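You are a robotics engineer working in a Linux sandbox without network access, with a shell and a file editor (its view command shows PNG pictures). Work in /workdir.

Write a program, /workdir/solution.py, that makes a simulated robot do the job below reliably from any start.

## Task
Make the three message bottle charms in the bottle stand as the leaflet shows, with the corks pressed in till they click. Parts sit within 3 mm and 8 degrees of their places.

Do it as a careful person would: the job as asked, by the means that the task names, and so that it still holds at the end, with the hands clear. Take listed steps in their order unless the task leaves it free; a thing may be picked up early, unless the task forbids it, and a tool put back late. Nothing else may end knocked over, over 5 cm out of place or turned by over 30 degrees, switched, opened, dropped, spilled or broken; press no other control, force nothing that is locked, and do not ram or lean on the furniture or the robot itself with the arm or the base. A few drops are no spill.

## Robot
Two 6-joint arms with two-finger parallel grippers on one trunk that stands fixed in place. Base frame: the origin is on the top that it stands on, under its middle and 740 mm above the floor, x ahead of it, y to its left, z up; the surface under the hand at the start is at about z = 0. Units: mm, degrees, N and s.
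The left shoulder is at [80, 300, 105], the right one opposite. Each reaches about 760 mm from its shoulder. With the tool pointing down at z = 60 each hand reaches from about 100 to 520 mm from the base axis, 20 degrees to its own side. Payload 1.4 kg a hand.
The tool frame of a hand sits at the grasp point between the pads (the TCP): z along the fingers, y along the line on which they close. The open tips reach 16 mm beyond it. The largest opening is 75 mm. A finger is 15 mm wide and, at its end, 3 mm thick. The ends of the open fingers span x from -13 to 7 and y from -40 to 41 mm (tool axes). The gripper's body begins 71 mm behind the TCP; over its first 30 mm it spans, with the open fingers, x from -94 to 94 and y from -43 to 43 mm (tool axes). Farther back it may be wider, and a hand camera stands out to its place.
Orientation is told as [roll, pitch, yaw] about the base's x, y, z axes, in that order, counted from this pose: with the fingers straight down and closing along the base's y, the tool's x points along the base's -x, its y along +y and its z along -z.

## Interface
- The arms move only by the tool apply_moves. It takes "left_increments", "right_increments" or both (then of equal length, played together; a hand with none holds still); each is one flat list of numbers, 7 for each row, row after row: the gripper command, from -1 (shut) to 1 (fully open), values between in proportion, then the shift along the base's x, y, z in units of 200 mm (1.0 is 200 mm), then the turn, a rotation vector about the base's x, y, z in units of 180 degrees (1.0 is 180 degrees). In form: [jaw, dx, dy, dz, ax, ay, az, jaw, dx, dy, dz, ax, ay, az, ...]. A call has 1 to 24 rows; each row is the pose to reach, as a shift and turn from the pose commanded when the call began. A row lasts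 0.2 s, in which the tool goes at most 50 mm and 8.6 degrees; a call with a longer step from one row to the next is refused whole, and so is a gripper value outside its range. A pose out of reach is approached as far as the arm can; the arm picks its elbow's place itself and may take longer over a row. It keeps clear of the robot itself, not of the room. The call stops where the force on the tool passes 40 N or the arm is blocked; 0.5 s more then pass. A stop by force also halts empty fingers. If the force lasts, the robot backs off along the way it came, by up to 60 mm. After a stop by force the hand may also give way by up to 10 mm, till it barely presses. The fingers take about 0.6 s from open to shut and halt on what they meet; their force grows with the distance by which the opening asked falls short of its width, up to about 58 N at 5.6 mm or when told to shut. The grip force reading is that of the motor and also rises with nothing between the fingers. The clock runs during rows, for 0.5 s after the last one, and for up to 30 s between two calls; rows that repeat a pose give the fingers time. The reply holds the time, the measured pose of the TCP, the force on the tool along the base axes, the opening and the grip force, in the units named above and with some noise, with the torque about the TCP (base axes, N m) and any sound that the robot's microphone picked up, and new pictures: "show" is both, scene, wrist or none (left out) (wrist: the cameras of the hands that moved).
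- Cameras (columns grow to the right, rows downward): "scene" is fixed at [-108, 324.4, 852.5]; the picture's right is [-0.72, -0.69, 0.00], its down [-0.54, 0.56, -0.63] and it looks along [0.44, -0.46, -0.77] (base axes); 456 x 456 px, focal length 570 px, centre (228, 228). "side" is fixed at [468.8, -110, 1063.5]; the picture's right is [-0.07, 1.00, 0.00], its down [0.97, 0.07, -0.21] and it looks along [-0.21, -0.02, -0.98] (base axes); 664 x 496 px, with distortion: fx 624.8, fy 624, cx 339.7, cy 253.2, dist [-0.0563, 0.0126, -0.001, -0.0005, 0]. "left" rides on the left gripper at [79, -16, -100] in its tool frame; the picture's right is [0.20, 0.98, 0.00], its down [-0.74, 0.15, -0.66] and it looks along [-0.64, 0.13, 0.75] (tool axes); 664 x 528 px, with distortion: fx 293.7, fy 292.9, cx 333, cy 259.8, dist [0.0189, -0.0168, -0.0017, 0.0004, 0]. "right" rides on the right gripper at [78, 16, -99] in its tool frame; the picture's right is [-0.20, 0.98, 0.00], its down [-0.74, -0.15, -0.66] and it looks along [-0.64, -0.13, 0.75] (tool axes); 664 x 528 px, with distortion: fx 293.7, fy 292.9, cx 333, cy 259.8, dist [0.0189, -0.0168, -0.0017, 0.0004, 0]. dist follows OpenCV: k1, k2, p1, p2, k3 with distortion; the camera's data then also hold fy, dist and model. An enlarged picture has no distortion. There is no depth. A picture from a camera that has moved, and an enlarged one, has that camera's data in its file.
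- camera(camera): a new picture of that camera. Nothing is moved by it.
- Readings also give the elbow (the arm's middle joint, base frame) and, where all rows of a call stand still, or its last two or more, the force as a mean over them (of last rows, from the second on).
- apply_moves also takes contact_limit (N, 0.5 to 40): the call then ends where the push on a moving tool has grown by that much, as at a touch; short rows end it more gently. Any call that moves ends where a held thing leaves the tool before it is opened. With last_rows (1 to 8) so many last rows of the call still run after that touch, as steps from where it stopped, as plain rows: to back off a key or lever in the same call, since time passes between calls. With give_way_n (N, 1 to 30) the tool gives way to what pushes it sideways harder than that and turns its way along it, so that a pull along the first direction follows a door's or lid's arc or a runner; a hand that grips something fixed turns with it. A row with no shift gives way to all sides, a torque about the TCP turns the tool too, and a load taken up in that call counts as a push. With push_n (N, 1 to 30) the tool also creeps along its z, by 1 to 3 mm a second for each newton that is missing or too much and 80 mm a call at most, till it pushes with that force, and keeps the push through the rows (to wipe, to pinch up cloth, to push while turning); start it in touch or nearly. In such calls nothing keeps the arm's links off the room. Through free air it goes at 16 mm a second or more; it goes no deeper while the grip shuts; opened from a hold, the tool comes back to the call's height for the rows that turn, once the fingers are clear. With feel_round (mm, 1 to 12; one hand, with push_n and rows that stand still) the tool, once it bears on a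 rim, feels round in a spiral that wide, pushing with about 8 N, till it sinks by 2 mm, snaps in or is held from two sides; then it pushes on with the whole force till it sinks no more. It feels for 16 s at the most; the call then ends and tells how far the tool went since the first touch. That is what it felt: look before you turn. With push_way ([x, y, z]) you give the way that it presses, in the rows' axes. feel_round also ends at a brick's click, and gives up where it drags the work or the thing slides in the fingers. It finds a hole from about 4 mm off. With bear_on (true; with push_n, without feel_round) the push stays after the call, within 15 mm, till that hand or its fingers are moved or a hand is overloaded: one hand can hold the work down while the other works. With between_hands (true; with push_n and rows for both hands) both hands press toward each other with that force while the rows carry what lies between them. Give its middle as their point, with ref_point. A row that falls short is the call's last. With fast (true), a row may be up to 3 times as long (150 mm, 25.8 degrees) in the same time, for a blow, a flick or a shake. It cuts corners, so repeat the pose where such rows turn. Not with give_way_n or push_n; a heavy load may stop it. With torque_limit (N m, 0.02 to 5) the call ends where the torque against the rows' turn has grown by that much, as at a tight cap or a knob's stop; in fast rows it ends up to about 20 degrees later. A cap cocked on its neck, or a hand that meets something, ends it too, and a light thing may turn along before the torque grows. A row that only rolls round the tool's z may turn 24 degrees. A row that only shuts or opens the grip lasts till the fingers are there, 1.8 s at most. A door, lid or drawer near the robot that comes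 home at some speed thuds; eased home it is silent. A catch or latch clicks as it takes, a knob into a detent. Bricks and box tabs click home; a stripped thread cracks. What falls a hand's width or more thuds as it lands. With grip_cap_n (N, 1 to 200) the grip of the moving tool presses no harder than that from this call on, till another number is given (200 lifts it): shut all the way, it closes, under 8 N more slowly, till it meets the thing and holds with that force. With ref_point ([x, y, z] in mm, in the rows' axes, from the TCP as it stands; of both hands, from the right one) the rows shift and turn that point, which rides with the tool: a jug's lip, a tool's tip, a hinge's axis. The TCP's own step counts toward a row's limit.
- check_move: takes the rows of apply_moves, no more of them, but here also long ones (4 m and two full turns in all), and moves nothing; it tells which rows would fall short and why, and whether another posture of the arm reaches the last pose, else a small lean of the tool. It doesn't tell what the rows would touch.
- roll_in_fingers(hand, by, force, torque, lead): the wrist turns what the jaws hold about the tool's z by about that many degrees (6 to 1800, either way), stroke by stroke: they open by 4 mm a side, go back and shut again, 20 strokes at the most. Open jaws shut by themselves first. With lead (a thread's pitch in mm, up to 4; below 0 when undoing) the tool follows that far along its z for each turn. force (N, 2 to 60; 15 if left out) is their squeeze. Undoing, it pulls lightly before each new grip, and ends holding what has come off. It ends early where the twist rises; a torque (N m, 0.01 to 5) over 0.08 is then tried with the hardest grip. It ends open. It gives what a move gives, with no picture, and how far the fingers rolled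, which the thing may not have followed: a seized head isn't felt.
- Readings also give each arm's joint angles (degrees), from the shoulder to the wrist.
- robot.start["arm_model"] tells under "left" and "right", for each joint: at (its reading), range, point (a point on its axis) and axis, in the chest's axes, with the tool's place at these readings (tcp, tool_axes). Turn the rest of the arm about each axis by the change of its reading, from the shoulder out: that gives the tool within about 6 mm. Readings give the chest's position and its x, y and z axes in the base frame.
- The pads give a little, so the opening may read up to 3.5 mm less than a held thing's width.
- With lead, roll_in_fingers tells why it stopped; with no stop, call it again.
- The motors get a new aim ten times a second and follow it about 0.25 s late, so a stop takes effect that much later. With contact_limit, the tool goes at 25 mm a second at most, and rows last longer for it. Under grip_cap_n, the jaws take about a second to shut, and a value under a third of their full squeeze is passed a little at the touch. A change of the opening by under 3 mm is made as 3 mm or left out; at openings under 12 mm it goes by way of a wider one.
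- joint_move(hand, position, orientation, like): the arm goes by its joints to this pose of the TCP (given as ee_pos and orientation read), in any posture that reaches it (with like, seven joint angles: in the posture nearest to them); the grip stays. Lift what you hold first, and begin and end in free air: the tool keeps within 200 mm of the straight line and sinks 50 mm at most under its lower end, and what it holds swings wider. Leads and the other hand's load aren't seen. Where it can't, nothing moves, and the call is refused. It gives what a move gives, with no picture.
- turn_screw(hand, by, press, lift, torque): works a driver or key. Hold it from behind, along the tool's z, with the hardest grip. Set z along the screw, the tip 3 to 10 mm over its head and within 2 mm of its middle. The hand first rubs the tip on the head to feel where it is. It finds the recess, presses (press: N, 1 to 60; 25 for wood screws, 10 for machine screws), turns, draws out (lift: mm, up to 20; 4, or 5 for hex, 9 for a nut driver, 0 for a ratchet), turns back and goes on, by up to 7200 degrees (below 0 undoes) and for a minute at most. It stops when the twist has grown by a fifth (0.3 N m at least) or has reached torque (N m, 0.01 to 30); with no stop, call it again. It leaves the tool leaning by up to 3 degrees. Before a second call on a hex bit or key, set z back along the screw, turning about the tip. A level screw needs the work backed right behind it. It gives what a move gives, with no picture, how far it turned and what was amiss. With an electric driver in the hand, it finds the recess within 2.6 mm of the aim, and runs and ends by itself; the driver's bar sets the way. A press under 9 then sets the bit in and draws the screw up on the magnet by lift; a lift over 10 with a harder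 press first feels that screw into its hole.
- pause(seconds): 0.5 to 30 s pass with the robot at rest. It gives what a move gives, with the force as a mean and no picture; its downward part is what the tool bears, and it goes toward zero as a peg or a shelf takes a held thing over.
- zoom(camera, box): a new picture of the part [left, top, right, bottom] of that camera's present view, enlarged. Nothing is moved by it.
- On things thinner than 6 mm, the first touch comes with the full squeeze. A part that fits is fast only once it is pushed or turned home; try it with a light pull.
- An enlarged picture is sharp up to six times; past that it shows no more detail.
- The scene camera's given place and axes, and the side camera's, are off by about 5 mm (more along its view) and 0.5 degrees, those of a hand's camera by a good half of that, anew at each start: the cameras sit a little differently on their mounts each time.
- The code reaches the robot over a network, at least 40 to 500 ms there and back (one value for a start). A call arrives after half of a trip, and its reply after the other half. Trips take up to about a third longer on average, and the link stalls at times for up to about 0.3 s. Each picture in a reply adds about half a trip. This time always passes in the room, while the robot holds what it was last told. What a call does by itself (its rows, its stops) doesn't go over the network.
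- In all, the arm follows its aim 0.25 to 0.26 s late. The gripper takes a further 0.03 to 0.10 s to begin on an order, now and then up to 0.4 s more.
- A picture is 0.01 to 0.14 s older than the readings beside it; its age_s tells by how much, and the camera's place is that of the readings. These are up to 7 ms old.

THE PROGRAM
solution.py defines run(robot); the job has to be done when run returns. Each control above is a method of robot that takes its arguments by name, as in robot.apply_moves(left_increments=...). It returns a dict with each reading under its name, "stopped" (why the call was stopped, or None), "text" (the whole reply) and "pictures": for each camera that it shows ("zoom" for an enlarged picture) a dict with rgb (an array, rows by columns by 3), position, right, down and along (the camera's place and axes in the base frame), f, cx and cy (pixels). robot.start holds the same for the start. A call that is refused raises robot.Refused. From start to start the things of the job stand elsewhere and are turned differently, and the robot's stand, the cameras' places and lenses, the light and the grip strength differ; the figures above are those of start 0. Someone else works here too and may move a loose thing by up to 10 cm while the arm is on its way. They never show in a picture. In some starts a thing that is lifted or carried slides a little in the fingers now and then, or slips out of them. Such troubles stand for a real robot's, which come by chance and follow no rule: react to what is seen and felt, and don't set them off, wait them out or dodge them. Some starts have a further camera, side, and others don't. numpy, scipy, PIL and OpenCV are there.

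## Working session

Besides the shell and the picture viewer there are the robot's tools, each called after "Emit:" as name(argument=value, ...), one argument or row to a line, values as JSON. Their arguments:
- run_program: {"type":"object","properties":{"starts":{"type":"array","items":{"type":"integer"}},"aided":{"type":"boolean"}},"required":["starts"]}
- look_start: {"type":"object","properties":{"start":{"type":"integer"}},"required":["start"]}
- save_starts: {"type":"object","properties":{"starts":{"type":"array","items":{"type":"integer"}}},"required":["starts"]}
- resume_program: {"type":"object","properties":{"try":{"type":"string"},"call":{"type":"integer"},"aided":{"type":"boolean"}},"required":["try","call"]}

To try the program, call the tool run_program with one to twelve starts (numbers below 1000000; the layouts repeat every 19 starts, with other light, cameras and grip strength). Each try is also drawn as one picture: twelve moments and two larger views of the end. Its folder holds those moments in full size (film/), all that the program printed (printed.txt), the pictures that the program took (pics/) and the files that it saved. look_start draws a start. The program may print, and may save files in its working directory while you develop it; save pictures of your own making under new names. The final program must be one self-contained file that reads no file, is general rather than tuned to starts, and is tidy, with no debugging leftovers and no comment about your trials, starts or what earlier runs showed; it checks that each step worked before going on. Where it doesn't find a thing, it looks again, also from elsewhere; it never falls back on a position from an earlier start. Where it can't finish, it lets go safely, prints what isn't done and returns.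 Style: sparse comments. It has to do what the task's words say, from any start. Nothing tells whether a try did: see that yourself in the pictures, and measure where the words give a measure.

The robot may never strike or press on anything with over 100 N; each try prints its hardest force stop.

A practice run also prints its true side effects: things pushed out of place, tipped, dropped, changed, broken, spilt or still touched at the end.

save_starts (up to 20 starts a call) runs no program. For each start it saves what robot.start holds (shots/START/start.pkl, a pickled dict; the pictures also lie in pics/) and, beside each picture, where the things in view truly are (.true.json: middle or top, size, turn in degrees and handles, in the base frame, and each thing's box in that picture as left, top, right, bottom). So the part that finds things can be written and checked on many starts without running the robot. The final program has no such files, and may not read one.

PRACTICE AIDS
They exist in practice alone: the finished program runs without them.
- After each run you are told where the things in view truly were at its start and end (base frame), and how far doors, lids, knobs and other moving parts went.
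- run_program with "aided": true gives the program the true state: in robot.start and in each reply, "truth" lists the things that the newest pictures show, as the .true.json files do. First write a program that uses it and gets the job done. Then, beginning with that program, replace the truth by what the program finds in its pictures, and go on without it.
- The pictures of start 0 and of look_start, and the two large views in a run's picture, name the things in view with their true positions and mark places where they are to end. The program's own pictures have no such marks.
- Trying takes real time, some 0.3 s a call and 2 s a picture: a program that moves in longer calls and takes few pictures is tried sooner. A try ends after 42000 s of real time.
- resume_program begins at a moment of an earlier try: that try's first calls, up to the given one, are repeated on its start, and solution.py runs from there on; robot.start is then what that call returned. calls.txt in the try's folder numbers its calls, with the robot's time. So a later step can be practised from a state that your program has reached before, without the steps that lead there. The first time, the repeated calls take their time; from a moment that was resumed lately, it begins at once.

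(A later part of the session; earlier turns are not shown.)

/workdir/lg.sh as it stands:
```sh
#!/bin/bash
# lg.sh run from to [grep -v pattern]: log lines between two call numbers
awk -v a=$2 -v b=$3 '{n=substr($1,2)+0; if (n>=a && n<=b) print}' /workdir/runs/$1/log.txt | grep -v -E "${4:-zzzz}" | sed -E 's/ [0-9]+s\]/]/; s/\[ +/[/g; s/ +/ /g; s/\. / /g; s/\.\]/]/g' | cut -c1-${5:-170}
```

View /workdir/runs/020_start51/film.png

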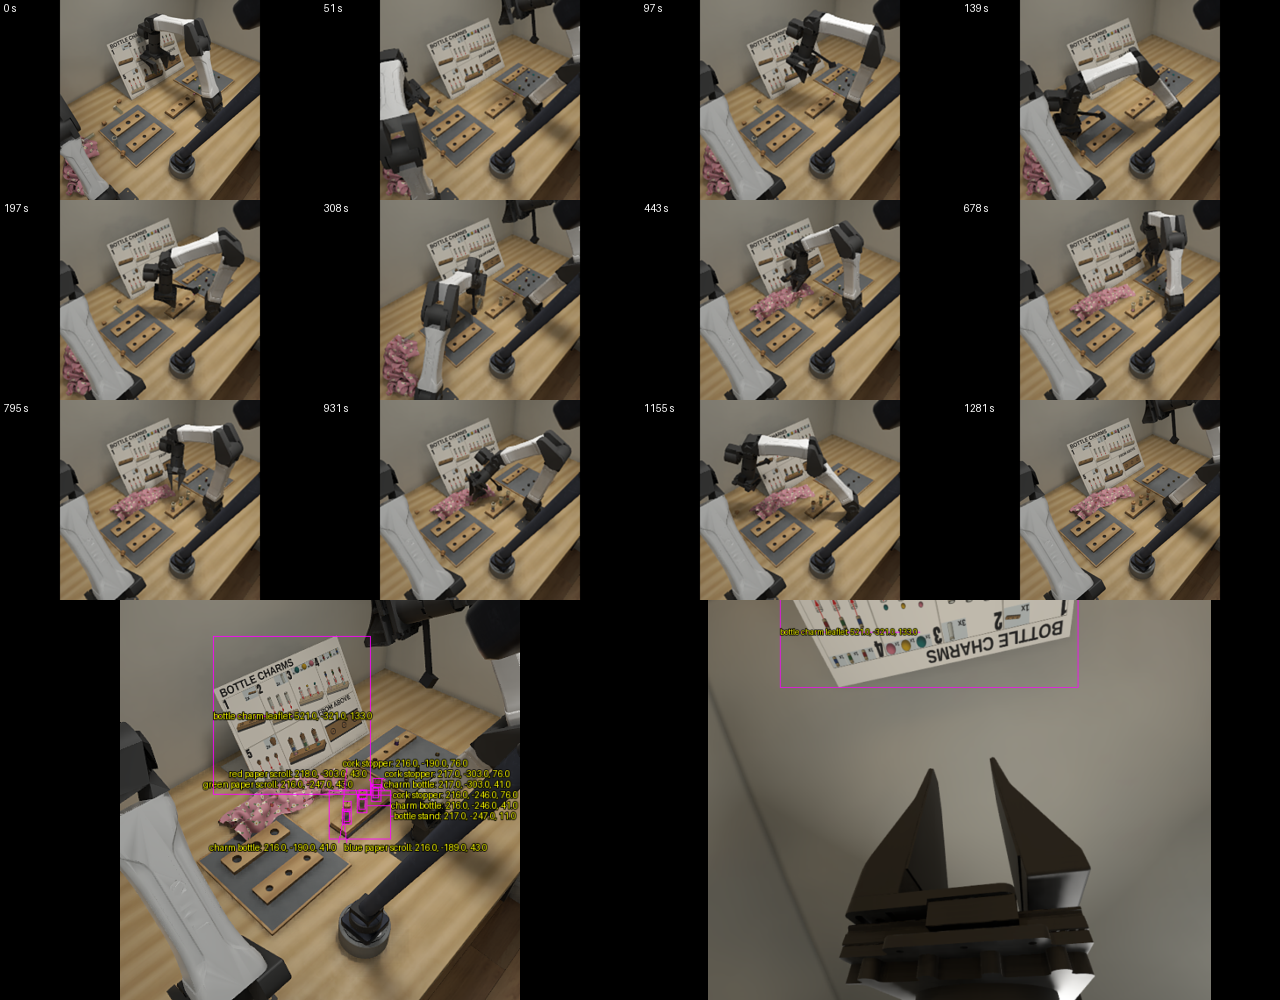

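```bash
cd /workdir; ./lg.sh 020_start51 196 400 'line |seated' 170 | head -130; ls runs/020_start51 | head -50 | tr '\n' ' '
```

```text
[196] NOFOLLOW f45 bottle [306 -185.4 10.1] [0.47 -0.88 -0 ] err [0.3 0.6 0.1] tilt 90/90
[196] TROUBLE install bottle 2 the bottle does not show where it was
[196] BEGIN install bottle 0 clock 322.1
[199] look v81 left [-18 19 -5 79 -11 -97] [] inno [1.07 0.06]
[200] seen f46 bottle [381.3 181.9 8.3] [-0.03 1 0.06] q0.64 c0.68 m0.020 k1.0 err [1.6 -0.3 -1.7] tilt 86/89
[200] PLAN bottle [381 181 10] [-0.02 1 0.01] right relay cost 125 at [-14.9 0 26.9] lean 132 open 33.5 4s
[202] jaw 33.5 {} 32.8 0.1
[204] look v83 right [50 41 -21 33 -25 -33] [] inno [1.06 0.1 ]
[205] follow f47 bottle [379.3 182.1 11.5] [-0.01 1 0.02] err [-0.4 -0.1 1.5] tilt 89/89
[210] jaw 0 {'grip_cap_n': 20} 19.3 16.1
[211] command off [0.4 2.5 6.9]
[212] command off [-0.2 -4.6 -6 ]
[213] look v85 right [18 -32 57 27 22 26] ['sc'] inno [0.66 0.09]
[214] gauge f48 bottle [327.7 -275 57.7] [0.97 -0.26 0.01] q0.42 at [-14.6 0.4 27.5] ax [-0.74 -0.01 0.67] err [2.7 -1 -0.3] tilt 90/90
[219] jaw 35.5 {} 35.1 0.0
[221] look v87 right [15 -32 59 25 19 23] ['sc'] inno [0.5 0.11]
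[222] NOFOLLOW f49 bottle [329.1 -280.4 11.5] [0.97 -0.25 0.01] err [4.1 -0.4 0.5] tilt 90/89
[224] look v89 right [-12 -17 37 51 -6 47] ['sc', 'st'] inno [1.09 0.08]
[225] seen f50 bottle [326.2 -280.9 9.2] [0.97 -0.23 0.05] q0.67 c0.79 m0.011 k1.0 err [1.1 -1 -1.8] tilt 87/89
[225] PLAN bottle [326 -281 10] [0.97 -0.24 0 ] right relay cost 86 at [19 0 13.5] lean 90 open 33.5 3s
[226] jaw 33.5 {} 35.1 0.0
[228] look v91 right [0 13 13 63 1 16] ['sc'] inno [0.51 0.26]
[229] follow f51 bottle [325.1 -280.7 10.5] [0.98 -0.21 0.01] err [0.1 -0.8 -0.5] tilt 90/89
[234] jaw 0 {'grip_cap_n': 20} 19.4 15.8
[240] jaw 27.4 {} 27.4 0.0
[242] look v93 right [-1 13 14 63 -2 13] ['sc'] inno [0.36 0.11]
[243] follow f52 bottle [324.1 -284.4 11.6] [0.98 -0.18 0.01] err [0.1 -1.5 0.6] tilt 90/89
[243] PLAN bottle [325 -285 10] [0.98 -0.18 0 ] right relay cost 63 at [-3 0 12] lean 90 open 33.5 4s
[244] jaw 33.5 {} 33.5 0.0
[246] look v95 right [-0 9 19 62 -2 11] ['sc'] inno [1.07 0.12]
[247] follow f53 bottle [321.8 -284.9 8.6] [0.99 -0.16 -0.01] err [-2.2 -1.9 -2.4] tilt 91/89
[252] jaw 0 {'grip_cap_n': 20} 19.4 16.6
[254] command off [-1.7 0.9 -4.5]
[255] look v97 right [5 11 16 60 0 84] ['sc', 'st'] inno [0.37 0.08]
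[256] gauge f54 bottle [377.1 -238.1 55.6] [0.2 -0.98 0.08] q0.49 at [-8.7 0.7 11.2] ax [-1 -0.01 -0.07] err [1.2 -1.3 -2.4] tilt 86/89
[261] jaw 35.5 {} 35.5 0.1
[263] look v99 right [3 11 18 60 -4 82] ['sc', 'st'] inno [0.98 0.13]
[264] follow f55 bottle [371 -231.5 9.5] [0.18 -0.98 0 ] err [1 -0.8 -1.5] tilt 90/89
[264] PLAN bottle [371 -231 10] [0.18 -0.98 -0 ] right home cost 39 at [-11.1 -0 25.7] lean -48 open 33.5 1s
[265] jaw 33.5 {} 32.6 0.0
[268] look v101 right [-7 17 13 73 -40 -111] ['st'] inno [0.58 0.11]
[269] NOFOLLOW f56 bottle [371 -231.3 9.9] [0.18 -0.98 -0 ] err [1 -0.6 -1.1] tilt 90/89
[269] TROUBLE install bottle 0 the bottle does not show where it was
[269] BEGIN install bottle 2 clock 460.3
[271] look v103 right [25 15 4 82 -13 -82] ['bo', 'st'] inno [1.54 0.12]
[272] seen f57 bottle [305.3 -184.1 4.6] [0.46 -0.84 -0.27] q0.61 c0.59 m0.027 k-0.1 err [-0.5 1.9 -5.4] tilt 106/90
[273] NOT f58 cork [237.7 -169 4.2] [0.2 0.98 -0.01] q0.23 c0.50 m0.072 k-0.8 err [-225.7 -112.6 -5.8] tilt 91/90
[274] NOT f59 cork [236.7 -221 19 ] [-0.21 0.97 0.06] q0.14 c0.76 m0.014 k-1.0 err [-226.7 -164.6 9 ] tilt 86/90
[275] NOT f60 cork [232.5 -249 13.2] [-0.55 -0.25 -0.79] q0.37 c0.78 m0.011 k-0.1 err [-230.9 -192.6 3.2] tilt 142/90
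[276] NOT f61 cork [301.7 -76.3 22.4] [-0.97 0.26 0.02] q0.28 c0.57 m0.010 k-0.6 err [-161.7 -19.8 12.4] tilt 89/90
[276] PLAN bottle [305 -184 5] [0.46 -0.84 -0.27] right relay cost 78 at [11.6 0 16.4] lean -104 open 33.5 3s
[277] jaw 33.5 {} 32.6 0.1
[279] look v109 right [35 6 22 66 -2 -83] ['bo', 'st'] inno [0.79 0.14]
[280] follow f62 bottle [304 -180.9 5.5] [0.47 -0.84 -0.27] err [-1.8 5 -4.5] tilt 106/90
[281] NOT f63 cork [239.3 -264.9 4.1] [0.2 0.98 -0.02] q0.17 c0.50 m0.090 k-1.0 err [-224.1 -208.5 -5.9] tilt 91/90
[282] NOT f64 cork [232.5 -183.2 12.9] [-0.19 -0.98 0.04] q0.14 c0.70 m0.015 k-1.1 err [-230.9 -126.7 2.9] tilt 88/90
[287] jaw 0 {'grip_cap_n': 20} 19.4 16.2
[290] look v113 right [28 27 -1 78 4 4] ['bo'] inno [0.2 0.18]
[291] gauge f65 bottle [299.1 -182.5 58 ] [-0.88 -0.42 0.24] q0.62 at [17.4 -0 10.4] ax [1 -0.02 -0 ] err [0.3 -0.5 -0 ] tilt 76/75
[293] look v115 right [23 15 12 63 -2 -1] ['bo'] inno [0.5 0.14]
[294] gauge f66 bottle [305.2 -186.9 52.4] [-0.9 -0.43 0.01] q0.54 at [17.4 -0.3 10.4] ax [1 -0.01 -0.01] err [0.3 0 0.4] tilt 89/88
[299] jaw 35.5 {} 35.5 0.1
[301] look v117 right [24 15 13 63 -3 0] ['bo'] inno [0.96 0.07]
[302] follow f67 bottle [304.9 -184.4 10.9] [-0.9 -0.43 0 ] err [0.1 -0.4 0.9] tilt 90/90
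[302] PLAN bottle [305 -184 10] [-0.9 -0.43 -0 ] right home cost 41 at [-2.1 0 19.1] lean -40 open 33.5 1s
[303] jaw 33.5 {} 32.6 0.1
[305] look v119 right [21 -38 66 12 -5 1] [] inno [0.24 0.1 ]
[306] follow f68 bottle [305.3 -184 10.7] [-0.91 -0.42 0.02] err [0.4 -0 0.7] tilt 89/90
[311] jaw 0 {'grip_cap_n': 20} 19.3 15.7
[314] look v121 right [42 0 38 81 28 -40] ['sc'] inno [1.26 0.07]
[315] gauge f69 bottle [217.8 -302.5 84 ] [-0 -0.01 1 ] q0.78 at [-0.6 0.4 18 ] ax [0.64 0 -0.77] err [0.5 -0.4 -1 ] tilt 1/1
[318] look v123 right [43 3 41 76 28 -39] ['sc'] inno [0.22 0.19]
[319] gauge f70 bottle [217 -302.1 62.7] [0 -0.01 1 ] q0.77 at [-0.5 0.4 17.9] ax [0.64 -0 -0.77] err [-0.2 -0.8 -0.3] tilt 1/1
[326] jaw 35.5 {} 35.3 0.1
[330] look v125 right [-45 -14 29 85 -14 45] ['sc', 'st'] inno [1.21 0.1 ]
[331] PEER 2 v126 slant 0 []
[331] follow f71 bottle [216.4 -301.7 40.8] [0 0.01 1 ] err [0.1 -0.5 -0.2] tilt 0/0
[331] BEGIN install bottle 0 clock 551.9
[333] look v127 right [-13 12 15 58 -28 15] ['sc'] inno [0.8 0.15]
[334] seen f72 bottle [369.8 -229.8 10.4] [0.2 -0.98 0.04] q0.72 c0.86 m0.016 k1.0 err [0.8 0.8 -0.6] tilt 88/89
[334] PLAN bottle [370 -230 10] [0.21 -0.98 0.01] right home cost 45 at [4.1 0 9.8] lean -44 open 33.5 1s
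[335] jaw 33.5 {} 35.3 0.2
[337] look v129 right [-4 17 14 73 -43 -111] [] inno [0.98 0.13]
[338] NOFOLLOW f73 bottle [370 -229.7 10 ] [0.21 -0.98 0.01] err [1 0.9 -1 ] tilt 89/89
[338] TROUBLE install bottle 0 the bottle does not show where it was
[338] BEGIN install bottle 0 clock 566.1
[340] look v131 right [14 16 1 81 -11 -106] ['bo', 'st'] inno [1.02 0.14]
[341] NOT f74 bottle [366.4 -227.5 15.1] [0.29 -0.93 -0.23] q0.55 c0.33 m0.055 k0.9 err [-2.7 3.1 4.1] tilt 103/89
[343] look v133 right [-3 6 16 69 -31 -107] ['bo', 'st'] inno [0.72 0.04]
[344] seen f75 bottle [370.7 -229.6 10.7] [0.2 -0.98 0.03] q0.47 c0.58 m0.027 k0.7 err [1.6 1 -0.3] tilt 88/89
[345] NOT f76 cork [240.4 -224 9.3] [0.33 0.94 0.04] q0.25 c0.65 m0.039 k-0.5 err [-223.1 -167.7 -0.7] tilt 88/90
[346] NOT f77 cork [230.5 -297 9.9] [-0.22 -0.97 0.02] q0.29 c0.87 m0.024 k-0.1 err [-232.9 -240.7 -0.1] tilt 89/90
[346] PLAN bottle [371 -229 10] [0.2 -0.98 0.01] right home cost 61 at [-5.5 0 11.3] lean 56 open 33.5 1s
[347] jaw 33.5 {} 35.3 0.1
[350] look v137 right [-11 16 23 56 -34 63] ['st'] inno [1.23 0.22]
[351] follow f78 bottle [370.7 -230.4 10.3] [0.19 -0.98 0.01] err [1.6 0.2 -0.7] tilt 89/89
[352] NOT f79 cork [232.1 -319.2 10.5] [-0.14 0.99 -0.02] q0.16 c0.75 m0.019 k-1.4 err [-231.3 -262.9 0.5] tilt 91/90
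[353] NOT f80 bottle [364.3 -241.3 35.8] [0.02 0.03 1 ] q0.41 c0.00 m0.000 k1.0 err [-4.8 -10.7 24.8] tilt 2/89
[358] jaw 0 {'grip_cap_n': 20} 19.4 16.9
[361] look v141 right [75 -36 57 57 55 77] ['st'] inno [0.74 0.12]
[362] gauge f81 bottle [215.4 -190.3 82.4] [0.01 0.01 1 ] q0.58 at [-4.9 0.3 10.3] ax [-0.83 0.01 -0.56] err [1.5 -0.2 0.4] tilt 1/1
[365] look v143 right [75 -35 61 52 55 77] [] inno [0.52 0.09]
[366] gauge f82 bottle [215.1 -190.1 62.2] [0.02 -0.01 1 ] q0.65 at [-4.7 0.3 10.1] ax [-0.84 0 -0.55] err [1.2 0.1 0.2] tilt 1/1
[375] jaw 35.5 {} 35.5 0.1
[378] look v145 right [0 -4 21 83 -15 45] ['bo', 'sc', 'st'] inno [0.9 0.11]
[379] PEER 0 v146 slant 0 []
[379] follow f83 bottle [215.6 -189.9 40.9] [-0 0 1] err [0.7 0.3 -0.1] tilt 0/0
[379] BEGIN install pearl 0 clock 628.7
[381] look v147 right [-31 2 21 83 8 79] ['sc'] inno [1.25 0.1 ]
[382] seen f84 pink pearl [222.5 -368.4 7.7] [0.03 0 1 ] q0.89 c0.93 m0.029 k0.0 err [-0.1 -0.2 0.7] tilt 2/0
[382] PLAN pink pearl [222 -369 7] [0 0 1] right home cost 20 at [0 0 13.5] lean 0 open 27.0 1s
[383] jaw 27.0 {} 26.5 0.1
[385] look v149 right [-34 -14 41 63 1 56] ['sc'] inno [1.17 0.14]
[386] follow f85 pink pearl [222.5 -369 6.5] [-0 -0 1] err [-0.2 -0.9 -0.5] tilt 0/0
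[387] NOT f86 yellow pearl [207.8 -422.7 15 ] [0.01 0.03 1 ] q0.74 c0.78 m0.117 k-1.0 err [-80.3 37.1 -0 ] tilt 2/0
[392] jaw 0 {'grip_cap_n': 14} 12.1 21.1
[395] look v152 right [35 -8 21 77 0 -1] ['bo', 'st'] inno [0.78 0.23]
[396] gauge f87 pink pearl [215.9 -190 116.8] [0 0 1] q0.73 at [-0.4 0.3 12.3] ax [0 0 -1] err [0.9 0.1 -0.2] tilt 0/15
[396] follow f88 bottle [215.6 -189.7 41.2] [0 0 1] err [0.7 0.4 0.2] tilt 0/0
[399] look v154 right [35 -8 27 70 0 -1] ['bo', 'st'] inno [0.42 0.08]
[400] gauge f89 pink pearl [216.4 -189.6 87.8] [-0 -0 1] q0.72 at [-0.4 0.2 12.3] ax [0 -0 -1] err [0.5 0.5 -0.2] tilt 0/15
[400] follow f90 bottle [215.6 -189.7 41.2] [0.01 0 1 ] err [0.6 0.4 0.2] tilt 0/0
calls.txt film film.png fits.pkl log.txt pics printed.txt s130.pkl s196.pkl s269.pkl s331.pkl s338.pkl s379.pkl s409.pkl s438.pkl s467.pkl s496.pkl s525.pkl s554.pkl s61.pkl s636.pkl s720.pkl s789.pkl s792.pkl s795.pkl s98.pkl solution.py t196.pkl t269.pkl t338.pkl t98.pkl views.pkl 
```

```bash
cd /workdir; cat src/h_plan.py
```

```text
# ---------------------------------------------------------------- choosing grasps

# With their costs: where along its axis a part is held, and where on the pads.
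ALONG = {"bottle": {19: 0, 8: 5, -3: 9, -12: 14, -20: 22}, "cork": {0: 0}, "scroll": {10: 0, 0: 14}, "pearl": {0: 0}}
PADS = {(0, 8): 0, (0, 10): 1, (0, 12): 3, (2, 12): 5, (-2, 12): 5, (0, 13.5): 8, (3, 13): 10, (-3, 13): 10}
LEANS = (0, 10, 20, 30, 36, 40, 44, 48, 52, 56, 64, 76, 90, 104, 118, 132)
SPINS = turn(EZ, np.arange(0, 360, 7.5))
HOVER = 42.0
# How high a part's middle ends above the mouth that it goes into.
SEATED = {"bottle": 29.0 + STAND_FLOOR - STAND_TOP, "pearl": -48.0, "scroll": -27.0, "cork": 6.0}

Hold = collections.namedtuple("Hold", "cost tool opening")
Target = collections.namedtuple("Target", "poses costs touched final")
Plan = collections.namedtuple("Plan", "cost arm pick target")


def above(tool, by):
    """Tool poses moved as nearly upward as the gap between the fingers allows."""
    across = tool[..., :3, 1]
    return shift(by * unit(EZ - across * across[..., 2:])) @ tool


def ease(q):
    """Degrees left to a joint limit or to the stretched arm."""
    return np.minimum(slack(q), np.nan_to_num(0.6 * (q[..., 2] + 70), nan=-99.0))


@functools.lru_cache(None)
def grasps(kind):
    """Ways to hold a part: (cost, angle between its axis and the fingers, its pose in the tool's frame)."""
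    return [(dear + shallow, abs(lean), inv(pose(tool_frame(0, lean), EZ * along - tool_frame(0, lean) @ (x, 0, z))))
            for lean in sorted({*LEANS, *np.negative(LEANS)}, key=abs) for along, dear in ALONG[kind].items()
            for (x, z), shallow in PADS.items() if x == 0 or lean != 0]


def end_grasps(kind):
    """Ways to pinch a lying part by its ends."""
    return [(20 + shallow, 90, pose(turn(EX, way), (x, 0, z - 2))) for way in (-90, 90) for (x, z), shallow in PADS.items()]


def as_held(part, grasp):
    """A grasp as the pads square it up; a pearl has no axis of its own, so the tool's is taken."""
    axis = unit(grasp[:3, 2] * ((0, 1, 0) if abs(grasp[1, 2]) > 0.7 else (1, 0, 1)))
    return pose(DOWN if part.kind == "pearl" else along_axis(axis, grasp[:3, :3]), grasp[:3, 3] * (1, 0, 1))


class Planner(Watch):
    """Chooses how a part is taken and where it is put next."""

    def __init__(self, robot):
        super().__init__(robot)
        self.tried = []

    def holds(self, arm, tools, costs, openings, skip, below=np.inf):
        """Those of some tool poses that the arm reaches with room to spare, as (index, hold), cheapest first."""
        costs = costs + 0.4 * np.degrees(np.abs(np.arcsin(tools[:, 2, 1].clip(-1, 1))))
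        index = np.flatnonzero((tools[:, 2, 2] < -0.3) & (np.abs(tools[:, 2, 1]) < 0.52) & (costs < below))
        tools = tools[index]
        q, hover = arm.joints_for(tools), arm.joints_for(above(tools, HOVER + 8))
        spare = np.minimum(ease(q), ease(hover) + 2)
        costs = costs[index] + 0.5 * np.maximum(15 - spare, 0) + 0.02 * np.abs(q[:, 3:] - (60, 0, 0)).sum(1)
        for tool in self.tried:
            costs = costs + 20 * ((norm(tools[:, :3, 3] - tool[:3, 3]) < 20) & ((tools[:, :3, :3] * tool[:3, :3]).sum((1, 2)) > 2.85))
        if arm.held is not None:
            costs = costs + np.fmin(1.5 * np.abs(q - arm.joints_for(above(arm.tool, -HOVER))).max(1), 12)
        waiting = np.flatnonzero((spare > 3) & (costs < below))
        waiting, ready, size = waiting[np.argsort(costs[waiting])], [], 16
        while len(waiting) or ready:
            if ready and (not len(waiting) or ready[0][0] <= costs[waiting[0]]):
                total, k, opening = heapq.heappop(ready)
                yield index[k], Hold(total, tools[k], opening)
                continue
            chunk, waiting, size = waiting[:size], waiting[size:], min(2 * size, 256)
            chunk = chunk[self.room_for(arm, hover[chunk], openings[0], skip, fine=False) > 9]
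            for extra, opening in enumerate(openings):
                rough = chunk[self.room_for(arm, q[chunk], opening, skip, fine=False) > 0.8]
                if len(rough):
                    room = self.room_for(arm, q[rough], opening, skip)
                    swept = np.vstack([hand_points(round(opening), False), *fingers(openings[-1] - 6)[::len(FINGER) - 1]])
                    fabric = self.cloth.distance(move(tools[rough], swept).reshape(-1, 3)).reshape(len(rough), -1).min(1)
                    totals = costs[rough] + 4 * extra ** 2 + 2 * np.clip(5 - room, 0, 5) ** 1.7 + 3 * np.maximum(13 - fabric, 0)
                    for total, k in zip(totals[room > 0.8], rough[room > 0.8]):
                        if total < below:
                            heapq.heappush(ready, (total, k, opening))
                    chunk = np.setdiff1d(chunk, rough[room > 3.5])

    def putting(self, arm, part, grasp, target, below=np.inf):
        """The best hold in which a part reaches a target, or None."""
        openings, skip = np.minimum(part.width(grasp) + np.array([16, 8]), FULL_OPENING), [part, *target.touched]
        return next((hold for _, hold in self.holds(arm, target.poses @ inv(grasp), target.costs, openings, skip, below)), None)

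    def mouth(self, kind, slot):
        """The middle of the opening that a kind of part goes into."""
        if kind == "bottle":
            return move(self.estimate.place("stand"), (HOLES[slot], 0, STAND_TOP))
        return move(self.installed["bottle", slot].T, EZ * 29)

    def in_stand(self, part, grasp, slot, measured=False):
        """The target at which a held part is let go in the stand, if this grasp allows one."""
        tips = move(inv(grasp), hand_points(round(2 * part.radius), False)[:, :3])
        tips = tips[norm(tips[:, :2]) < 26, 2].min()
        z = {"bottle": SEATED["bottle"], "pearl": 1.2 - tips, "scroll": max(2.0 - tips, -1.0), "cork": SEATED["cork"]}[part.kind]
        fits = {"bottle": tips > -13, "pearl": True, "scroll": z < 8,
                "cork": tips > (-5.6 if measured else -3.1) and angle(grasp[:3, 2], -EZ) < 9}[part.kind]
        askew = np.abs(wrap(heading(SPINS[:, :, 0]), 180)) * (measured and part.kind == "cork")
        poses = pose(self.estimate.place("stand")[:3, :3] @ SPINS, self.mouth(part.kind, slot) + EZ * z)
        touched = [other for other in self.parts if other.home == slot]
        return Target(poses, 40 * (askew > 1) + 0.3 * askew, touched, True) if fits else None

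    def free_spots(self, part, size):
        """Level places in the right arm's easy reach with so much free room, and their costs."""
        right = self.arms["right"].base[:3, 3]
        pts = [grid(np.arange(160, 480, 24), np.arange(-640, 120, 24), [0])]
        if size < 15:
            pts += [move(self.estimate.place("bottle board"), grid([-28, 28], [-50, 60], [0]))]
        pts = np.vstack(pts)
        pts = pts[np.abs(norm(pts - right) - 305) < 125]
        pts[:, 2] = self.ground(pts)
        ring = bearing(np.arange(0, 360, 30.0))
        level = np.all([self.ground(pts + r * d) == pts[:, 2] for d in ring for r in (size / 2, size)], axis=0)
        around = np.array([pts + (size + 8) * d + EZ * 8 for d in ring] + [pts + EZ * 8])
        pts = pts[level & (self.distance(around, [part], cloth=-10.0).min(0) > 7.5)]
        crowd = np.min([norm((pts - other.place)[:, :2]) - other.reach for other in self.parts if other is not part] + [np.full(len(pts), 99)], axis=0)
        stand = box_distance(move(inv(self.estimate.place("stand")), pts), 0, 84, 30, 99)
        pits = np.min([norm((pts - mouth)[:, :2]) - radius for mouth, radius, _ in self.holes()], axis=0)
        keep = (crowd > 24) & (stand > 35) & (pits > size + 2)
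        costs = (0.2 * np.maximum(50 - crowd, 0) + 0.01 * norm(pts - part.place) + 0.01 * norm(pts - self.mouth("bottle", 1))
                 + 0.08 * np.maximum(norm(pts - right) - 380, 0))
        return pts[keep], costs[keep]

    def put_aside(self, part, axis=EZ, drops=(0,)):
        """The target of all free spots for a part with its axis so, from which it may have to drop by some mm."""
        pts, costs = self.free_spots(part, 11 if axis is EZ else part.reach + 8)
        spins = SPINS[::2] @ along_axis(axis)
        poses = [pose(spins, (pts + EZ * (part.depth(axis) + drop))[:, None]).reshape(-1, 4, 4) for drop in drops]
        return Target(np.vstack(poses), np.concatenate([np.repeat(costs + 3 * drop, len(spins)) for drop in drops]), [], False)

    def picks(self, arm, part, choice, costs, below=np.inf):
        """For each of some grasps that has a cost and can be taken: its number and the best hold for it, cheapest first."""
        numbers, known = np.flatnonzero(np.isfinite(costs)), set()
        if len(numbers) and norm(part.place - arm.base[:3, 3]) < 720:
            tools = part.T @ pose(SPINS) @ inv(np.array([choice[k][2] for k in numbers]))[:, None]
            openings = part.width(choice[0][2]) + np.array([14, 8, 5])
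            for k, hold in self.holds(arm, tools.reshape(-1, 4, 4), np.repeat(costs[numbers], len(SPINS)), openings, [part], below):
                if k // len(SPINS) not in known:
                    known.add(k // len(SPINS))
                    yield numbers[k // len(SPINS)], hold

    def direct(self, part, slot, stage, staged, below=np.inf):
        """The cheapest plan that ends in the stand or upright at the stage; staged keeps the holds found for the latter."""
        standing, best, ends = part.kind == "pearl" or part.axis[2] > 0.98, None, []
        for cost, lean, grasp in grasps(part.kind):
            cost, ways = cost + 0.15 * lean * standing, []
            if lean <= (40 if standing and part.kind != "pearl" else 56):
                home = self.in_stand(part, as_held(part, grasp), slot)
                ways = [(cost + 0.5 * max(lean - 15, 0), home)] * (home is not None) + [(cost + 30, stage)]
            ends.append(ways)
        for arm in self.arms.values():
            left = arm.hand == "left"
            prices = [[(cost + (43 if target.final else 3) * left, target) for cost, target in ways] for ways in ends]
            least = np.array([min([cost for cost, _ in ways], default=np.inf) for ways in prices])
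            for k, pick in self.picks(arm, part, grasps(part.kind), least, below):
                if pick.cost >= below:
                    break
                grasp = as_held(part, grasps(part.kind)[k][2])
                for cost, target in prices[k]:
                    cost += pick.cost - least[k]
                    if cost >= below:
                        continue
                    if target.final:
                        put = self.putting(arm, part, grasp, target, below - cost)
                    elif (arm.hand, k) in staged:
                        put = staged[arm.hand, k]
                    else:
                        put = staged[arm.hand, k] = self.putting(arm, part, grasp, target, 45)
                    if put is not None and cost + put.cost < below:
                        below = cost + put.cost
                        best = Plan(below, arm, pick, None if target.final else target)
        return best

    def plan(self, part, slot):
        """Straight into the stand if that is easy, else upright to a free spot, else laid down with a better heading."""
        stage, staged = self.put_aside(part), {}
        best = self.direct(part, slot, stage, staged)
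        if part.kind == "pearl" or part.axis[2] > 0.98 or (best is not None and best.cost < 75):
            return best
        spare = None
        for choice in (grasps(part.kind), end_grasps(part.kind)):
            below = np.inf if best is None else best.cost - 15
            for there, relay in self.relays(part, choice, below):
                here, part.T = part.T, there
                after = self.direct(part, slot, stage, staged, min(below - relay.cost, 75))
                part.T, spare = here, spare or relay
                if after is not None:
                    return relay._replace(cost=relay.cost + after.cost)
        return best or spare

    def relays(self, part, choice, below):
        """Poses in which a lying part can be laid down again, each with the plan for that."""
        costs = np.array([cost + 0.1 * abs(90 - lean) for cost, lean, _ in choice])
        picks = [(pick, arm, k) for arm in self.arms.values()
                 for k, pick in itertools.islice(self.picks(arm, part, choice, costs, min(below, 130)), 12)]
        for there in self.lying_places(part) if picks else ():
            target = Target(there @ pose(SPINS), np.zeros(len(SPINS)), [], False)
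            for pick, arm, k in sorted(picks, key=lambda row: row[0].cost):
                put = self.putting(arm, part, choice[k][2], target, min(below - pick.cost, 30))
                if put is not None:
                    yield there, Plan(pick.cost + put.cost, arm, pick, target)
                    break

    def lying_places(self, part):
        """Poses in which a part may be laid down to be stood up from there."""
        pts, costs = self.free_spots(part, part.reach + 8)
        chosen = []
        for point in pts[np.argsort(costs + 0.05 * np.abs(pts[:, 1] + 60) - 0.5 * pts[:, 2])]:
            if len(chosen) < 5 and all(norm(point - other) > 45 for other in chosen):
                chosen.append(point)
        for yaw in (0, 45, -45, 90, -90, 135, -135, 180):
            for point in chosen:
                axis = bearing(heading(self.arms["right"].base[:3, 3] - point) + yaw)
                yield pose(along_axis(axis), point + EZ * part.depth(axis))
```

```bash
cd /workdir; cat src/i_job.py
```

```text
# ---------------------------------------------------------------- handling parts

SQUEEZE = {"bottle": 20, "pearl": 14, "scroll": 10, "cork": 25}
IN_GRIP, ON_TOP = (10, 15, 20, 24), (12, 20, 26, 30, 30)
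NUDGES = np.vstack([np.zeros(3), 0.9 * bearing(np.array([0.0, 120, 240]))])


class Hands(Planner):
    """Takes parts, carries them and puts them in."""

    def grip(self, arm, part, hold):
        """Goes over a part, looks once more and shuts the fingers on it."""
        in_part = inv(part.T) @ hold.tool
        self.park(self.other(arm))
        arm.set_opening(hold.opening)
        self.travel(arm, arm.joints_for(above(hold.tool, HOVER)))
        wide = self.look(arm)
        if self.clear_view(wide.eye, part.place) > 2:
            if not self.follow_up(part, self.zoom(arm, wide, (part.place, part.reach + 12))):
                raise Trouble(f"the {part} does not show where it was")
            self.seat(part)
        self.scan(arm, wide, part.place, 130)
        tool = part.T @ in_part
        if self.room_for(arm, arm.joints_for(tool), hold.opening, [part])[0] < 0:
            raise Trouble(f"no room to take the {part}")
        arm.approach(*[above(tool, by) for by in (26, 14, 6, 0)])
        arm.set_opening(0, grip_cap_n=SQUEEZE[part.kind])
        grasp = as_held(part, inv(arm.tool) @ part.T)
        if not 2 * part.radius - 4 < arm.opening < part.width(grasp) + 2:
            raise Trouble(f"the fingers missed the {part}")
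        arm.held, arm.taken, arm.grasp = part, grasp, grasp

    def measure(self, arm, slot=None):
        """Looks at the held part, and at the bottle that it is meant for."""
        part, bottle = arm.held, self.installed.get(("bottle", slot))
        if not arm.holds():
            raise Trouble(f"the {part} has left the fingers")
        balls = [(move(arm.tool, arm.grasp[:3, 3]), part.reach + 14)] + [(self.mouth(part.kind, slot), 16) for _ in range(bottle is not None)]
        view = self.zoom(arm, self.look(arm), *balls)
        self.gauge(arm, view)
        if part.kind == "cork" and slot is not None:
            arm.grasp = arm.grasp @ inv(part.T) @ part.eyelet(view)[0]
        if bottle is not None:
            view.hide(move(part.T, part.points()), 2.0)
            if self.follow_up(bottle, view, 2):
                self.seat(bottle)

    def carry(self, arm, target, slot=None):
        """Brings the held part over a target, as measured there; gives the hold for it, if there is one."""
        moved = False
        for _ in range(6):
            aim = target()
            hold = None if aim is None else self.putting(arm, arm.held, arm.grasp, aim)
            if hold is None:
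                break
            far, turned = gap(above(hold.tool, HOVER), arm.tool)
            if moved and far < 12 and turned < 9:
                return hold
            stops = self.way(arm, arm.joints_for(above(hold.tool, HOVER)))
            if stops is None:
                self.tried.append(hold.tool)
                continue
            arm.swing(stops)
            moved = True
            try:
                self.measure(arm, slot)
            except Trouble:
                if slot is not None or not arm.holds():
                    raise
        return None

    def let_go(self, arm, opening):
        part, tool = arm.held, arm.tool
        part.T, part.P, part.view = tool @ arm.grasp, spread(1.0, 2.0), None
        arm.set_opening(opening)
        arm.held = None
        arm.rise(above(tool, HOVER))

    def set_down(self, arm, planned=None):
        """Puts the held part down as planned, or else wherever the grasp allows; tells whether it stayed so."""
        part = arm.held
        axis = arm.tool[:3, :3] @ arm.grasp[:3, 2]
        for target in (planned, self.put_aside(part), self.put_aside(part, unit(axis * (1, 1, 0) + 1e-3 * EX)), self.put_aside(part, axis, (0, 5, 10))):
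            hold = self.carry(arm, lambda: target)
            if hold is not None:
                break
        else:
            hold = self.straight_down(arm)
        arm.approach(*[above(hold.tool, by) for by in (20, 9, 4)])
        arm.line(hold.tool, 3.0)
        self.let_go(arm, hold.opening)
        stayed = self.follow_up(part, self.zoom(arm, self.look(arm), (part.place, part.reach + 12)))
        if stayed:
            self.seat(part)
        return stayed

    def straight_down(self, arm):
        """The lowest hold right under the hand in which nothing is touched."""
        part, opening = arm.held, arm.opening + 8
        tools = shift(np.outer(np.arange(0, 400, 2.0), -EZ)) @ arm.tool
        room = np.minimum(self.room_for(arm, arm.joints_for(tools), opening, [part]),
                          self.distance(move(tools @ arm.grasp, part.points()), [part]).min(1))
        return Hold(0.0, tools[np.argmin(np.r_[room[1:] > 0.5, False])], opening)

    def insert(self, arm, slot):
        """Brings the held part home and lets go of it."""
        part = arm.held

        def target():
            return self.in_stand(part, arm.grasp, slot, measured=True)

        def home():
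            """The tool's pose at the end, and how deep the part is in by then."""
            if target() is None:
                raise Trouble(f"the {part} has slid in the fingers")
            place = target().poses[0, :3, 3]
            return pose(heading_kept, place) @ inv(arm.grasp), (self.mouth(part.kind, slot) - place)[2] + part.depth(EZ)

        hold = self.carry(arm, target, slot)
        if hold is None:
            raise Trouble(f"the {part} sits badly in the fingers")
        heading_kept = (hold.tool @ arm.grasp)[:3, :3]
        self.tried.append(hold.tool)
        for aside in NUDGES:
            tool, depth = home()
            arm.approach(*[shift(EZ * (max(depth, 0) + by)) @ tool for by in (18, 11)])
            self.measure(arm, slot)
            tool, depth = home()
            tool = shift(aside) @ tool
            for _ in range(3):
                arm.approach(*[shift(EZ * (max(depth, 0) + by)) @ tool for by in (6, 2.5)])
                if norm(arm.short_of(tool)[:2]) < 0.6:
                    break
            inside = shift(EZ * max(depth - 7, 0)) @ tool
            if not arm.line(inside, 2.5) and arm.short_of(inside)[2] > -3.5:
                break
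        else:
            raise Trouble(f"the {part} does not go in")
        if part.kind == "cork":
            arm.set_opening(0, grip_cap_n=200)
            self.press(arm, IN_GRIP)
        else:
            arm.line(tool, 2.5)
        self.let_go(arm, hold.opening)

    @staticmethod
    def press(arm, forces):
        """Presses ever harder till the cork clicks, and takes the push off again."""
        for newtons in forces:
            if not arm.snapped:
                arm.push(newtons)
        arm.ease_off()

    def press_on_top(self, arm, cork, slot):
        """Presses a cork that stands loose in its bottle with the fingertips, one on each side of the eyelet."""
        wide = self.look(arm)
        cork.T = pose(along_axis(EZ, cork.T[:3, :3]), self.mouth("cork", slot) + EZ * (SEATED["cork"] + 1))
        if not self.follow_up(cork, self.zoom(arm, wide, (cork.place, cork.reach + 12))):
            raise Trouble("the cork does not stand in its bottle")
        top = self.mouth("cork", slot) + EZ * (SEATED["cork"] + 7)
        tool = pose(along_axis(-EZ, arm.tool[:3, :3]), top) @ shift(-16 * EZ)
        arm.set_opening(10)
        arm.approach(*[shift(EZ * by) @ tool for by in (22, 14, 9, 1)])
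        self.press(arm, ON_TOP)
        arm.rise(above(tool, HOVER))

    def free_hands(self):
        """After a mishap: brings both hands into free air and empties them."""
        for arm in self.arms.values():
            if arm.held is not None and not arm.holds():
                arm.held.T = arm.tool @ arm.grasp
                self.forget(arm.held)
                arm.held = None
            if arm.held is None and arm.jaw == -1:
                arm.set_opening(arm.opening + 9)
            if arm.tool[2, 3] < 105 and self.room_for(arm, arm.q, arm.opening, [arm.held])[0] < 25:
                arm.rise(above(arm.tool, min(HOVER, 120 - arm.tool[2, 3])))
            if arm.held is not None:
                self.set_down(arm)


# ---------------------------------------------------------------- the job

ORDER = {"bottle": [None] * 3, "pearl": PEARLS, "scroll": SCROLLS, "cork": [None] * 3}
SLOTS = ("left", "middle", "right")


class Job(Hands):
    """Makes the charms in the leaflet's order, and checks each step."""

    def __init__(self, robot):
        super().__init__(robot)
        self.aligned = set()

    def peer(self, slot):
        """An enlarged picture from straight above a place in the stand."""
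        for arm in self.arms.values():
            wide = self.look_at(arm, self.mouth("bottle", slot) + EZ * 48, 185)
            if wide is not None:
                return self.zoom(arm, wide, (self.mouth("bottle", slot) + EZ * 48, 22))
        raise Trouble("no view into the stand")

    def confirm(self, part, slot):
        """Looks whether a part is in its place, and notes it as done if so."""
        part.T = pose(along_axis(EZ, part.T[:3, :3]), self.mouth(part.kind, slot) + EZ * SEATED[part.kind])
        part.P = spread(1.0, 1.5)
        view = self.peer(slot)
        if part.kind in ("bottle", "cork"):
            there = self.follow_up(part, view) and norm((part.place - self.mouth(part.kind, slot))[:2]) < 2
        else:
            there = part.shows_inside(view)
        if not there:
            self.forget(part)
            raise Trouble(f"the {part} is not in the stand")
        self.seat(part)
        part.home, self.installed[part.kind, slot] = slot, part

    def fetch(self, kind, slot):
        """A loose part for a slot, freshly measured."""
        look = ORDER[kind][slot] or kind

        def loose():
            return [part for part in self.parts if part.look == look and part.home is None]

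        def effort(part):
            away = norm(part.place - self.mouth(kind, slot))
            return -999 if away < 25 else away - 300 * part.axis[2] + 900 * part.tries

        for _ in range(4):
            if look in self.last_seen or all(part.tries for part in loose()):
                self.survey([look], self.last_seen.pop(look, self.mouth(kind, slot)))
            self.weed()
            if not loose():
                break
            part = min(loose(), key=effort)
            if self.inspect(part):
                part.tries += 1
                return part
        raise Trouble(f"no loose {new_part(look)} was found")

    def install(self, kind, slot):
        part, failures = self.fetch(kind, slot), len(self.tried)
        for _ in range(5):
            plan = self.plan(part, slot)
            if plan is None:
                raise Trouble(f"no way to take the {part}")
            arm = plan.arm
            self.tried.append(plan.pick.tool)
            self.grip(arm, part, plan.pick)
            arm.rise(above(arm.tool, HOVER))
            if plan.target is None:
                break
            if not self.set_down(arm, plan.target) and not self.inspect(part):
                raise Trouble(f"the {part} did not stay where it was set down")
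        else:
            raise Trouble(f"the {part} did not get to the stand")
        arm.snapped = False
        try:
            self.insert(arm, slot)
        except Trouble:
            if arm.held is None or arm.holds() or norm((arm.tool[:3, 3] - self.mouth(kind, slot))[:2]) > 30:
                raise
            self.let_go(arm, 2 * part.radius + 8)
        if kind == "cork" and not arm.snapped:
            self.press_on_top(arm, part, slot)
            if not arm.snapped:
                raise Trouble("the cork did not click")
        self.confirm(part, slot)
        del self.tried[failures:]

    def align(self, slot):
        """Turns a finished charm in the stand till its eyelet faces the front."""
        cork = self.installed["cork", slot]
        for _ in range(4):
            view = self.peer(slot)
            if not self.follow_up(cork, view):
                raise Trouble("a cork does not show in the stand")
            cork.T = cork.eyelet(view)[0]
            askew = wrap(heading(cork.T[:3, 0]) - self.estimate["stand"][2], 180)
            if abs(askew) < 4:
                return self.aligned.add(slot)
            self.twist(cork, -askew)

    def twist(self, cork, degrees):
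        arm, tools = self.arms["right"], cork.T @ pose(SPINS) @ inv(pose(DOWN, EZ * 13))
        for share in (1.0, 0.5, 0.25):
            spin = pose(turn(EZ, degrees * share))
            free = self.room_for(arm, arm.joints_for(cork.T @ spin @ inv(cork.T) @ tools), 34, [cork]) > 2
            for _, hold in self.holds(arm, tools[free], np.zeros(free.sum()), [34, 28], [cork]):
                self.grip(arm, cork, hold)
                arm.line(arm.tool @ arm.grasp @ spin @ inv(arm.grasp), 8.0)
                return self.let_go(arm, hold.opening)
        raise Trouble("no way to turn the charm")

    def attempt(self, step, *arguments):
        try:
            self.free_hands()
            step(*arguments)
        except Trouble as trouble:
            print(f"Mishap: {trouble}.")

    def work(self):
        self.map_room()
        self.survey(COUNTS)
        before = None
        for kind in ORDER:
            for slot in [0, 1, 2] * 6:
                if (kind, slot) not in self.installed and (before is None or (before, slot) in self.installed):
                    self.attempt(self.install, kind, slot)
            before = kind
        for slot in [0, 1, 2] * 2:
            if ("cork", slot) in self.installed and slot not in self.aligned:
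                self.attempt(self.align, slot)

    def finish(self):
        for arm in list(self.arms.values()) * 2:
            self.attempt(self.park, arm)
        for slot, name in enumerate(SLOTS):
            undone = [kind for kind in ORDER if (kind, slot) not in self.installed]
            if undone:
                print(f"Not done: the {name} charm lacks its {', '.join(undone)}.")
            elif slot not in self.aligned:
                print(f"Not done: the eyelet of the {name} charm is askew.")
```

```bash
cd /workdir; ls runs/020_start51/pics | sed -n '75,100p' | tr '\n' ' '; cat mont.py; cat src/x_dev.py
```

```text
071_left.json 071_left.png 072_zoom.json 072_zoom.png 073_zoom.json 073_zoom.png 074_zoom.json 074_zoom.png 077_left.json 077_left.png 078_zoom.json 078_zoom.png 081_left.json 081_left.png 082_zoom.json 082_zoom.png 087_right.json 087_right.png 088_zoom.json 088_zoom.png 098_right.json 098_right.png 099_zoom.json 099_zoom.png 101_right.json 101_right.png import sys,cv2,numpy as np
def mont(ims,cols,out=None):
    h=max(i.shape[0] for i in ims); w=max(i.shape[1] for i in ims)
    rows=(len(ims)+cols-1)//cols
    M=np.zeros((rows*h,cols*w,3),np.uint8)
    for k,i in enumerate(ims):
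        if i.ndim==2: i=cv2.cvtColor(i,cv2.COLOR_GRAY2BGR)
        M[k//cols*h:k//cols*h+i.shape[0],k%cols*w:k%cols*w+i.shape[1]]=i
    if out: cv2.imwrite(out,M)
    return M
if __name__=='__main__':
    mont([cv2.imread(f) for f in sys.argv[3:]],int(sys.argv[2]),sys.argv[1])


import pickle, time, traceback
np.set_printoptions(precision=2, suppress=True, linewidth=200)
DEV = dict(views=[], robot=None, n=0, k=-1, things=[], fits=[], t0=time.time())
LOGF = open('log.txt', 'w')
def say(*a):
    print('[%d %ds]' % (DEV['n'], time.time() - DEV['t0']), *a, file=LOGF, flush=True)
def note_truth(truth):
    if isinstance(truth, dict): truth = truth.get('things') or sum([v.get('things', v) if isinstance(v, dict) else v for v in truth.values()], [])
    DEV['truth'] = truth
    for t in truth:
        many = t['name'] in ('charm bottle', 'cork stopper')
        DEV['things'] = [o for o in DEV['things'] if o['name'] != t['name'] or (many and norm(np.subtract(o['centre'], t['centre'])) > 15)] + [t]
class Spy:
    def __init__(s, robot):
        s._r = robot; s.start = robot.start; s.Refused = robot.Refused
        if robot.start.get('truth'): note_truth(robot.start['truth'])
    def __getattr__(s, name):
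        f = getattr(s._r, name)
        def call(**kw):
            r = f(**kw); DEV['n'] += 1
            if r.get('pictures'): DEV['pic'] = list(r['pictures'].values())[0]; DEV['k'] += len(r['pictures'])
            if r.get('truth'): note_truth(r['truth'])
            if r.get('stopped'): say('STOP', r['stopped'])
            for l in r['text'].split('\n'):
                if l.split(':')[0].split('_')[0] not in ('clock', 'left', 'right', 'chest position', 'chest axes') and name not in ('camera', 'zoom') and l.strip() and 'joints allow' not in l: say('TEXT', l[:300])
            return r
        return call
def keep(view, arm, tag):
    view.k = len(DEV['views'])
    DEV['views'].append(dict(n=DEV['n'], k=DEV['k'], things=list(DEV['things']), leaflet=DEV.get('leaflet'), tag=tag, hand=arm.hand, pic={k: v for k, v in DEV['pic'].items() if k != 'rgb'}, T=view.T.copy(), lens=arm.lens,
        opening=arm.opening, places=arm.estimate.places(), truth=DEV.get('truth'), q=arm.q.copy(), tool=arm.tool, gains=view.gains, grasp=arm.grasp.copy() if arm.held else None))
def after(cls, name):
    def wrap_(g):
        f = getattr(cls, name)
        def h(*a, **k):
            t = time.time(); r = f(*a, **k); DEV['dt'] = time.time() - t; g(r, *a, **k); return r
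        setattr(cls, name, h)
    return wrap_
_look = Cell.look
def look(self, arm):
    before = arm.tool @ arm.lens; DEV['leaflet'] = self.leaflet; DEV['cell'] = self
    v = _look(self, arm); keep(v, arm, 'wide')
    say('look', 'v%d' % v.k, arm.hand, arm.q.round(), [m[:2] for m in v.matched], 'inno', np.array(gap(before, v.T)))
    return v
Cell.look = look
@after(Arm, 'enlarge')
def _(v, self, *a, **k): keep(v, self, 'zoom')
def true_of(part, T):
    cell = DEV['cell']; word = {'cork': 'stopper'}.get(part.kind, part.kind)
    ts = [t for t in DEV.get('truth') or [] if t['name'].endswith(word) and t['name'].startswith(part.colour or '')]
    if not ts: return ''
    G = gauge(cell); t = min(ts, key=lambda t: norm(move(G, t['centre']) - T[:3, 3]))
    return 'err %s tilt %.0f/%s' % ((T[:3, 3] - move(G, t['centre'])).round(1), angle(T[:3, 2], EZ), t['tilt'])
def gauge(cell):
    A = []; B = []
    for t in DEV['things']:
        for n in RACKS:
            if n.split()[0] in t['name'] and n.split()[-1] in t['name'] and (n == 'stand') == ('stand' in t['name']):
                A.append(t['centre'][:2]); B.append(cell.estimate[n][:2])
    if not A: return np.eye(4)
    A, B = np.array(A), np.array(B); a, b = A - A.mean(0), B - B.mean(0)
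    th = np.degrees(np.arctan2((a[:, 0] * b[:, 1] - a[:, 1] * b[:, 0]).sum(), (a * b).sum()))
    return flat(*B.mean(0), th) @ flat(*-A.mean(0), 0)
def fitted(tag, part, view, T, text):
    DEV['fits'].append(dict(tag=tag, kind=part.kind, colour=part.colour, view=view.k, T=T.copy(), text=text, n=DEV['n']))
    say(tag, 'f%d' % (len(DEV['fits']) - 1), part, T[:3, 3].round(1), T[:3, 2].round(2), text, true_of(part, T))
@after(Part, 'plausible')
def _(r, part, view, T, quality): fitted('seen' if r else 'NOT', part, view, T, 'q%.2f c%.2f m%.3f k%.1f' % (quality, *part.colouring(view, T), part.marks(view, T)))
@after(Watch, 'follow_up')
def _(r, self, part, view, *a, **k): fitted('follow' if r else 'NOFOLLOW', part, view, part.T, '')
@after(Watch, 'gauge')
def _(r, self, arm, view): fitted('gauge', arm.held, view, arm.held.T, 'q%.2f at %s ax %s' % (r, arm.grasp[:3, 3].round(1), arm.grasp[:3, 2].round(2)))
@after(Watch, 'seat')
def _(r, self, part): say('   seated', part.place.round(1), true_of(part, part.T))
@after(Arm, 'line')
def _(r, arm, T, step=15.0, **k): say('  line', arm.hand, 'left', (arm.tool[:3, 3] - T[:3, 3]).round(2), '%.2f' % gap(arm.tool, T)[1], 'F', arm.force.round(1), 'w', arm.opening)
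@after(Arm, 'set_opening')
def _(r, arm, mm, *a, **k): say('  jaw', mm, k, arm.opening, arm.reply[arm.hand + '_grasp_force'])
@after(Part, 'eyelet')
def _(r, part, view): say('  eyelet', heading(r[0][:3, 0]).round(1), '%.2f' % r[1])
@after(Arm, 'push')
def _(r, arm, n): say('  push', n, 'F', arm.force.round(1), 'z %.1f' % arm.tool[2, 3], 'snapped' if arm.snapped else '')
@after(Arm, 'ease_off')
def _(r, arm): say('  eased', 'F', arm.force.round(1), 'z %.1f' % arm.tool[2, 3])
_check = Arm.check_command
def check_command(arm):
    d = arm.command[:3, 3] - read_pose(arm.reply, arm.hand)[:3, 3]
    if norm(d) > 4 or arm.crept: say('  command off', d.round(1))
    _check(arm)
Arm.check_command = check_command
@after(Job, 'peer')
def _(v, self, slot): say('PEER', slot, 'v%d' % v.k, 'slant %.0f' % angle(v.eye - self.mouth('bottle', slot), EZ), sorted(k for k, s in self.installed if s == slot))
def attempt(self, step, *a):
    name = step.__name__ + ' ' + ' '.join(str(getattr(x, 'hand', x)) for x in a)
    try:
        self.free_hands()
        if step.__name__ in ('install', 'align'): snapshot(self, 's%d' % DEV['n']); say('BEGIN', name, 'clock', max(arm.reply['clock'] for arm in self.arms.values()))
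        step(*a)
    except Trouble as e:
        say('TROUBLE', name, e); snapshot(self, 't%d' % DEV['n']); DEV['troubles'] = DEV.get('troubles', 0) + 1
        if DEV['troubles'] < 7: print('T%d' % DEV['n'], name, e)
        if DEV['troubles'] > 12: finish(); raise SystemExit
    except Exception:
        say('CRASH', traceback.format_exc()); print('CRASH', name)
        DEV['crashes'] = DEV.get('crashes', 0) + 1
        if DEV['crashes'] > 2: finish(); raise SystemExit
    if step.__name__ == 'install': finish()
Job.attempt = attempt
_plan = Planner.plan
def plan(self, part, slot):
    t = time.time(); p = _plan(self, part, slot)
    if True:
        if p is None: say('PLAN', part, 'NONE'); snapshot(self, 'noplan%d' % DEV['n'])
        else:
            g = inv(p.pick.tool) @ part.T
            say('PLAN', part, part.place.round(), part.axis.round(2), p.arm.hand, 'home' if p.target is None else 'up' if p.target.poses[0][2, 2] > .9 else 'relay', 'cost %.0f' % p.cost, 'at', g[:3, 3].round(1), 'lean %.0f' % np.degrees(np.arctan2(-g[0, 2], -g[2, 2])), 'open', p.pick.opening, '%.0fs' % (time.time() - t))
    return p
Planner.plan = plan
def snapshot(cell, name):
    parts = [dict(p.__dict__, view=p.view.k if p.view is not None else None) for p in cell.parts]
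    pickle.dump(dict(parts=parts, x=cell.estimate.x, P=cell.estimate.P, leaflet=cell.leaflet, pro=cell.cloth.pro.astype(np.int16), con=cell.cloth.con.astype(np.int16), n=DEV['n'], aligned=cell.aligned, tried=cell.tried, last_seen=cell.last_seen, held={h: cell.parts.index(a.held) if a.held in cell.parts else None for h, a in cell.arms.items()},
        arms={h: {k: v for k, v in a.__dict__.items() if k not in ('robot', 'estimate', 'held', 'reply')} for h, a in cell.arms.items()}), open(name + '.pkl', 'wb'))
def finish():
    pickle.dump(DEV['views'], open('views.pkl', 'wb')); pickle.dump(DEV['fits'], open('fits.pkl', 'wb'))
```

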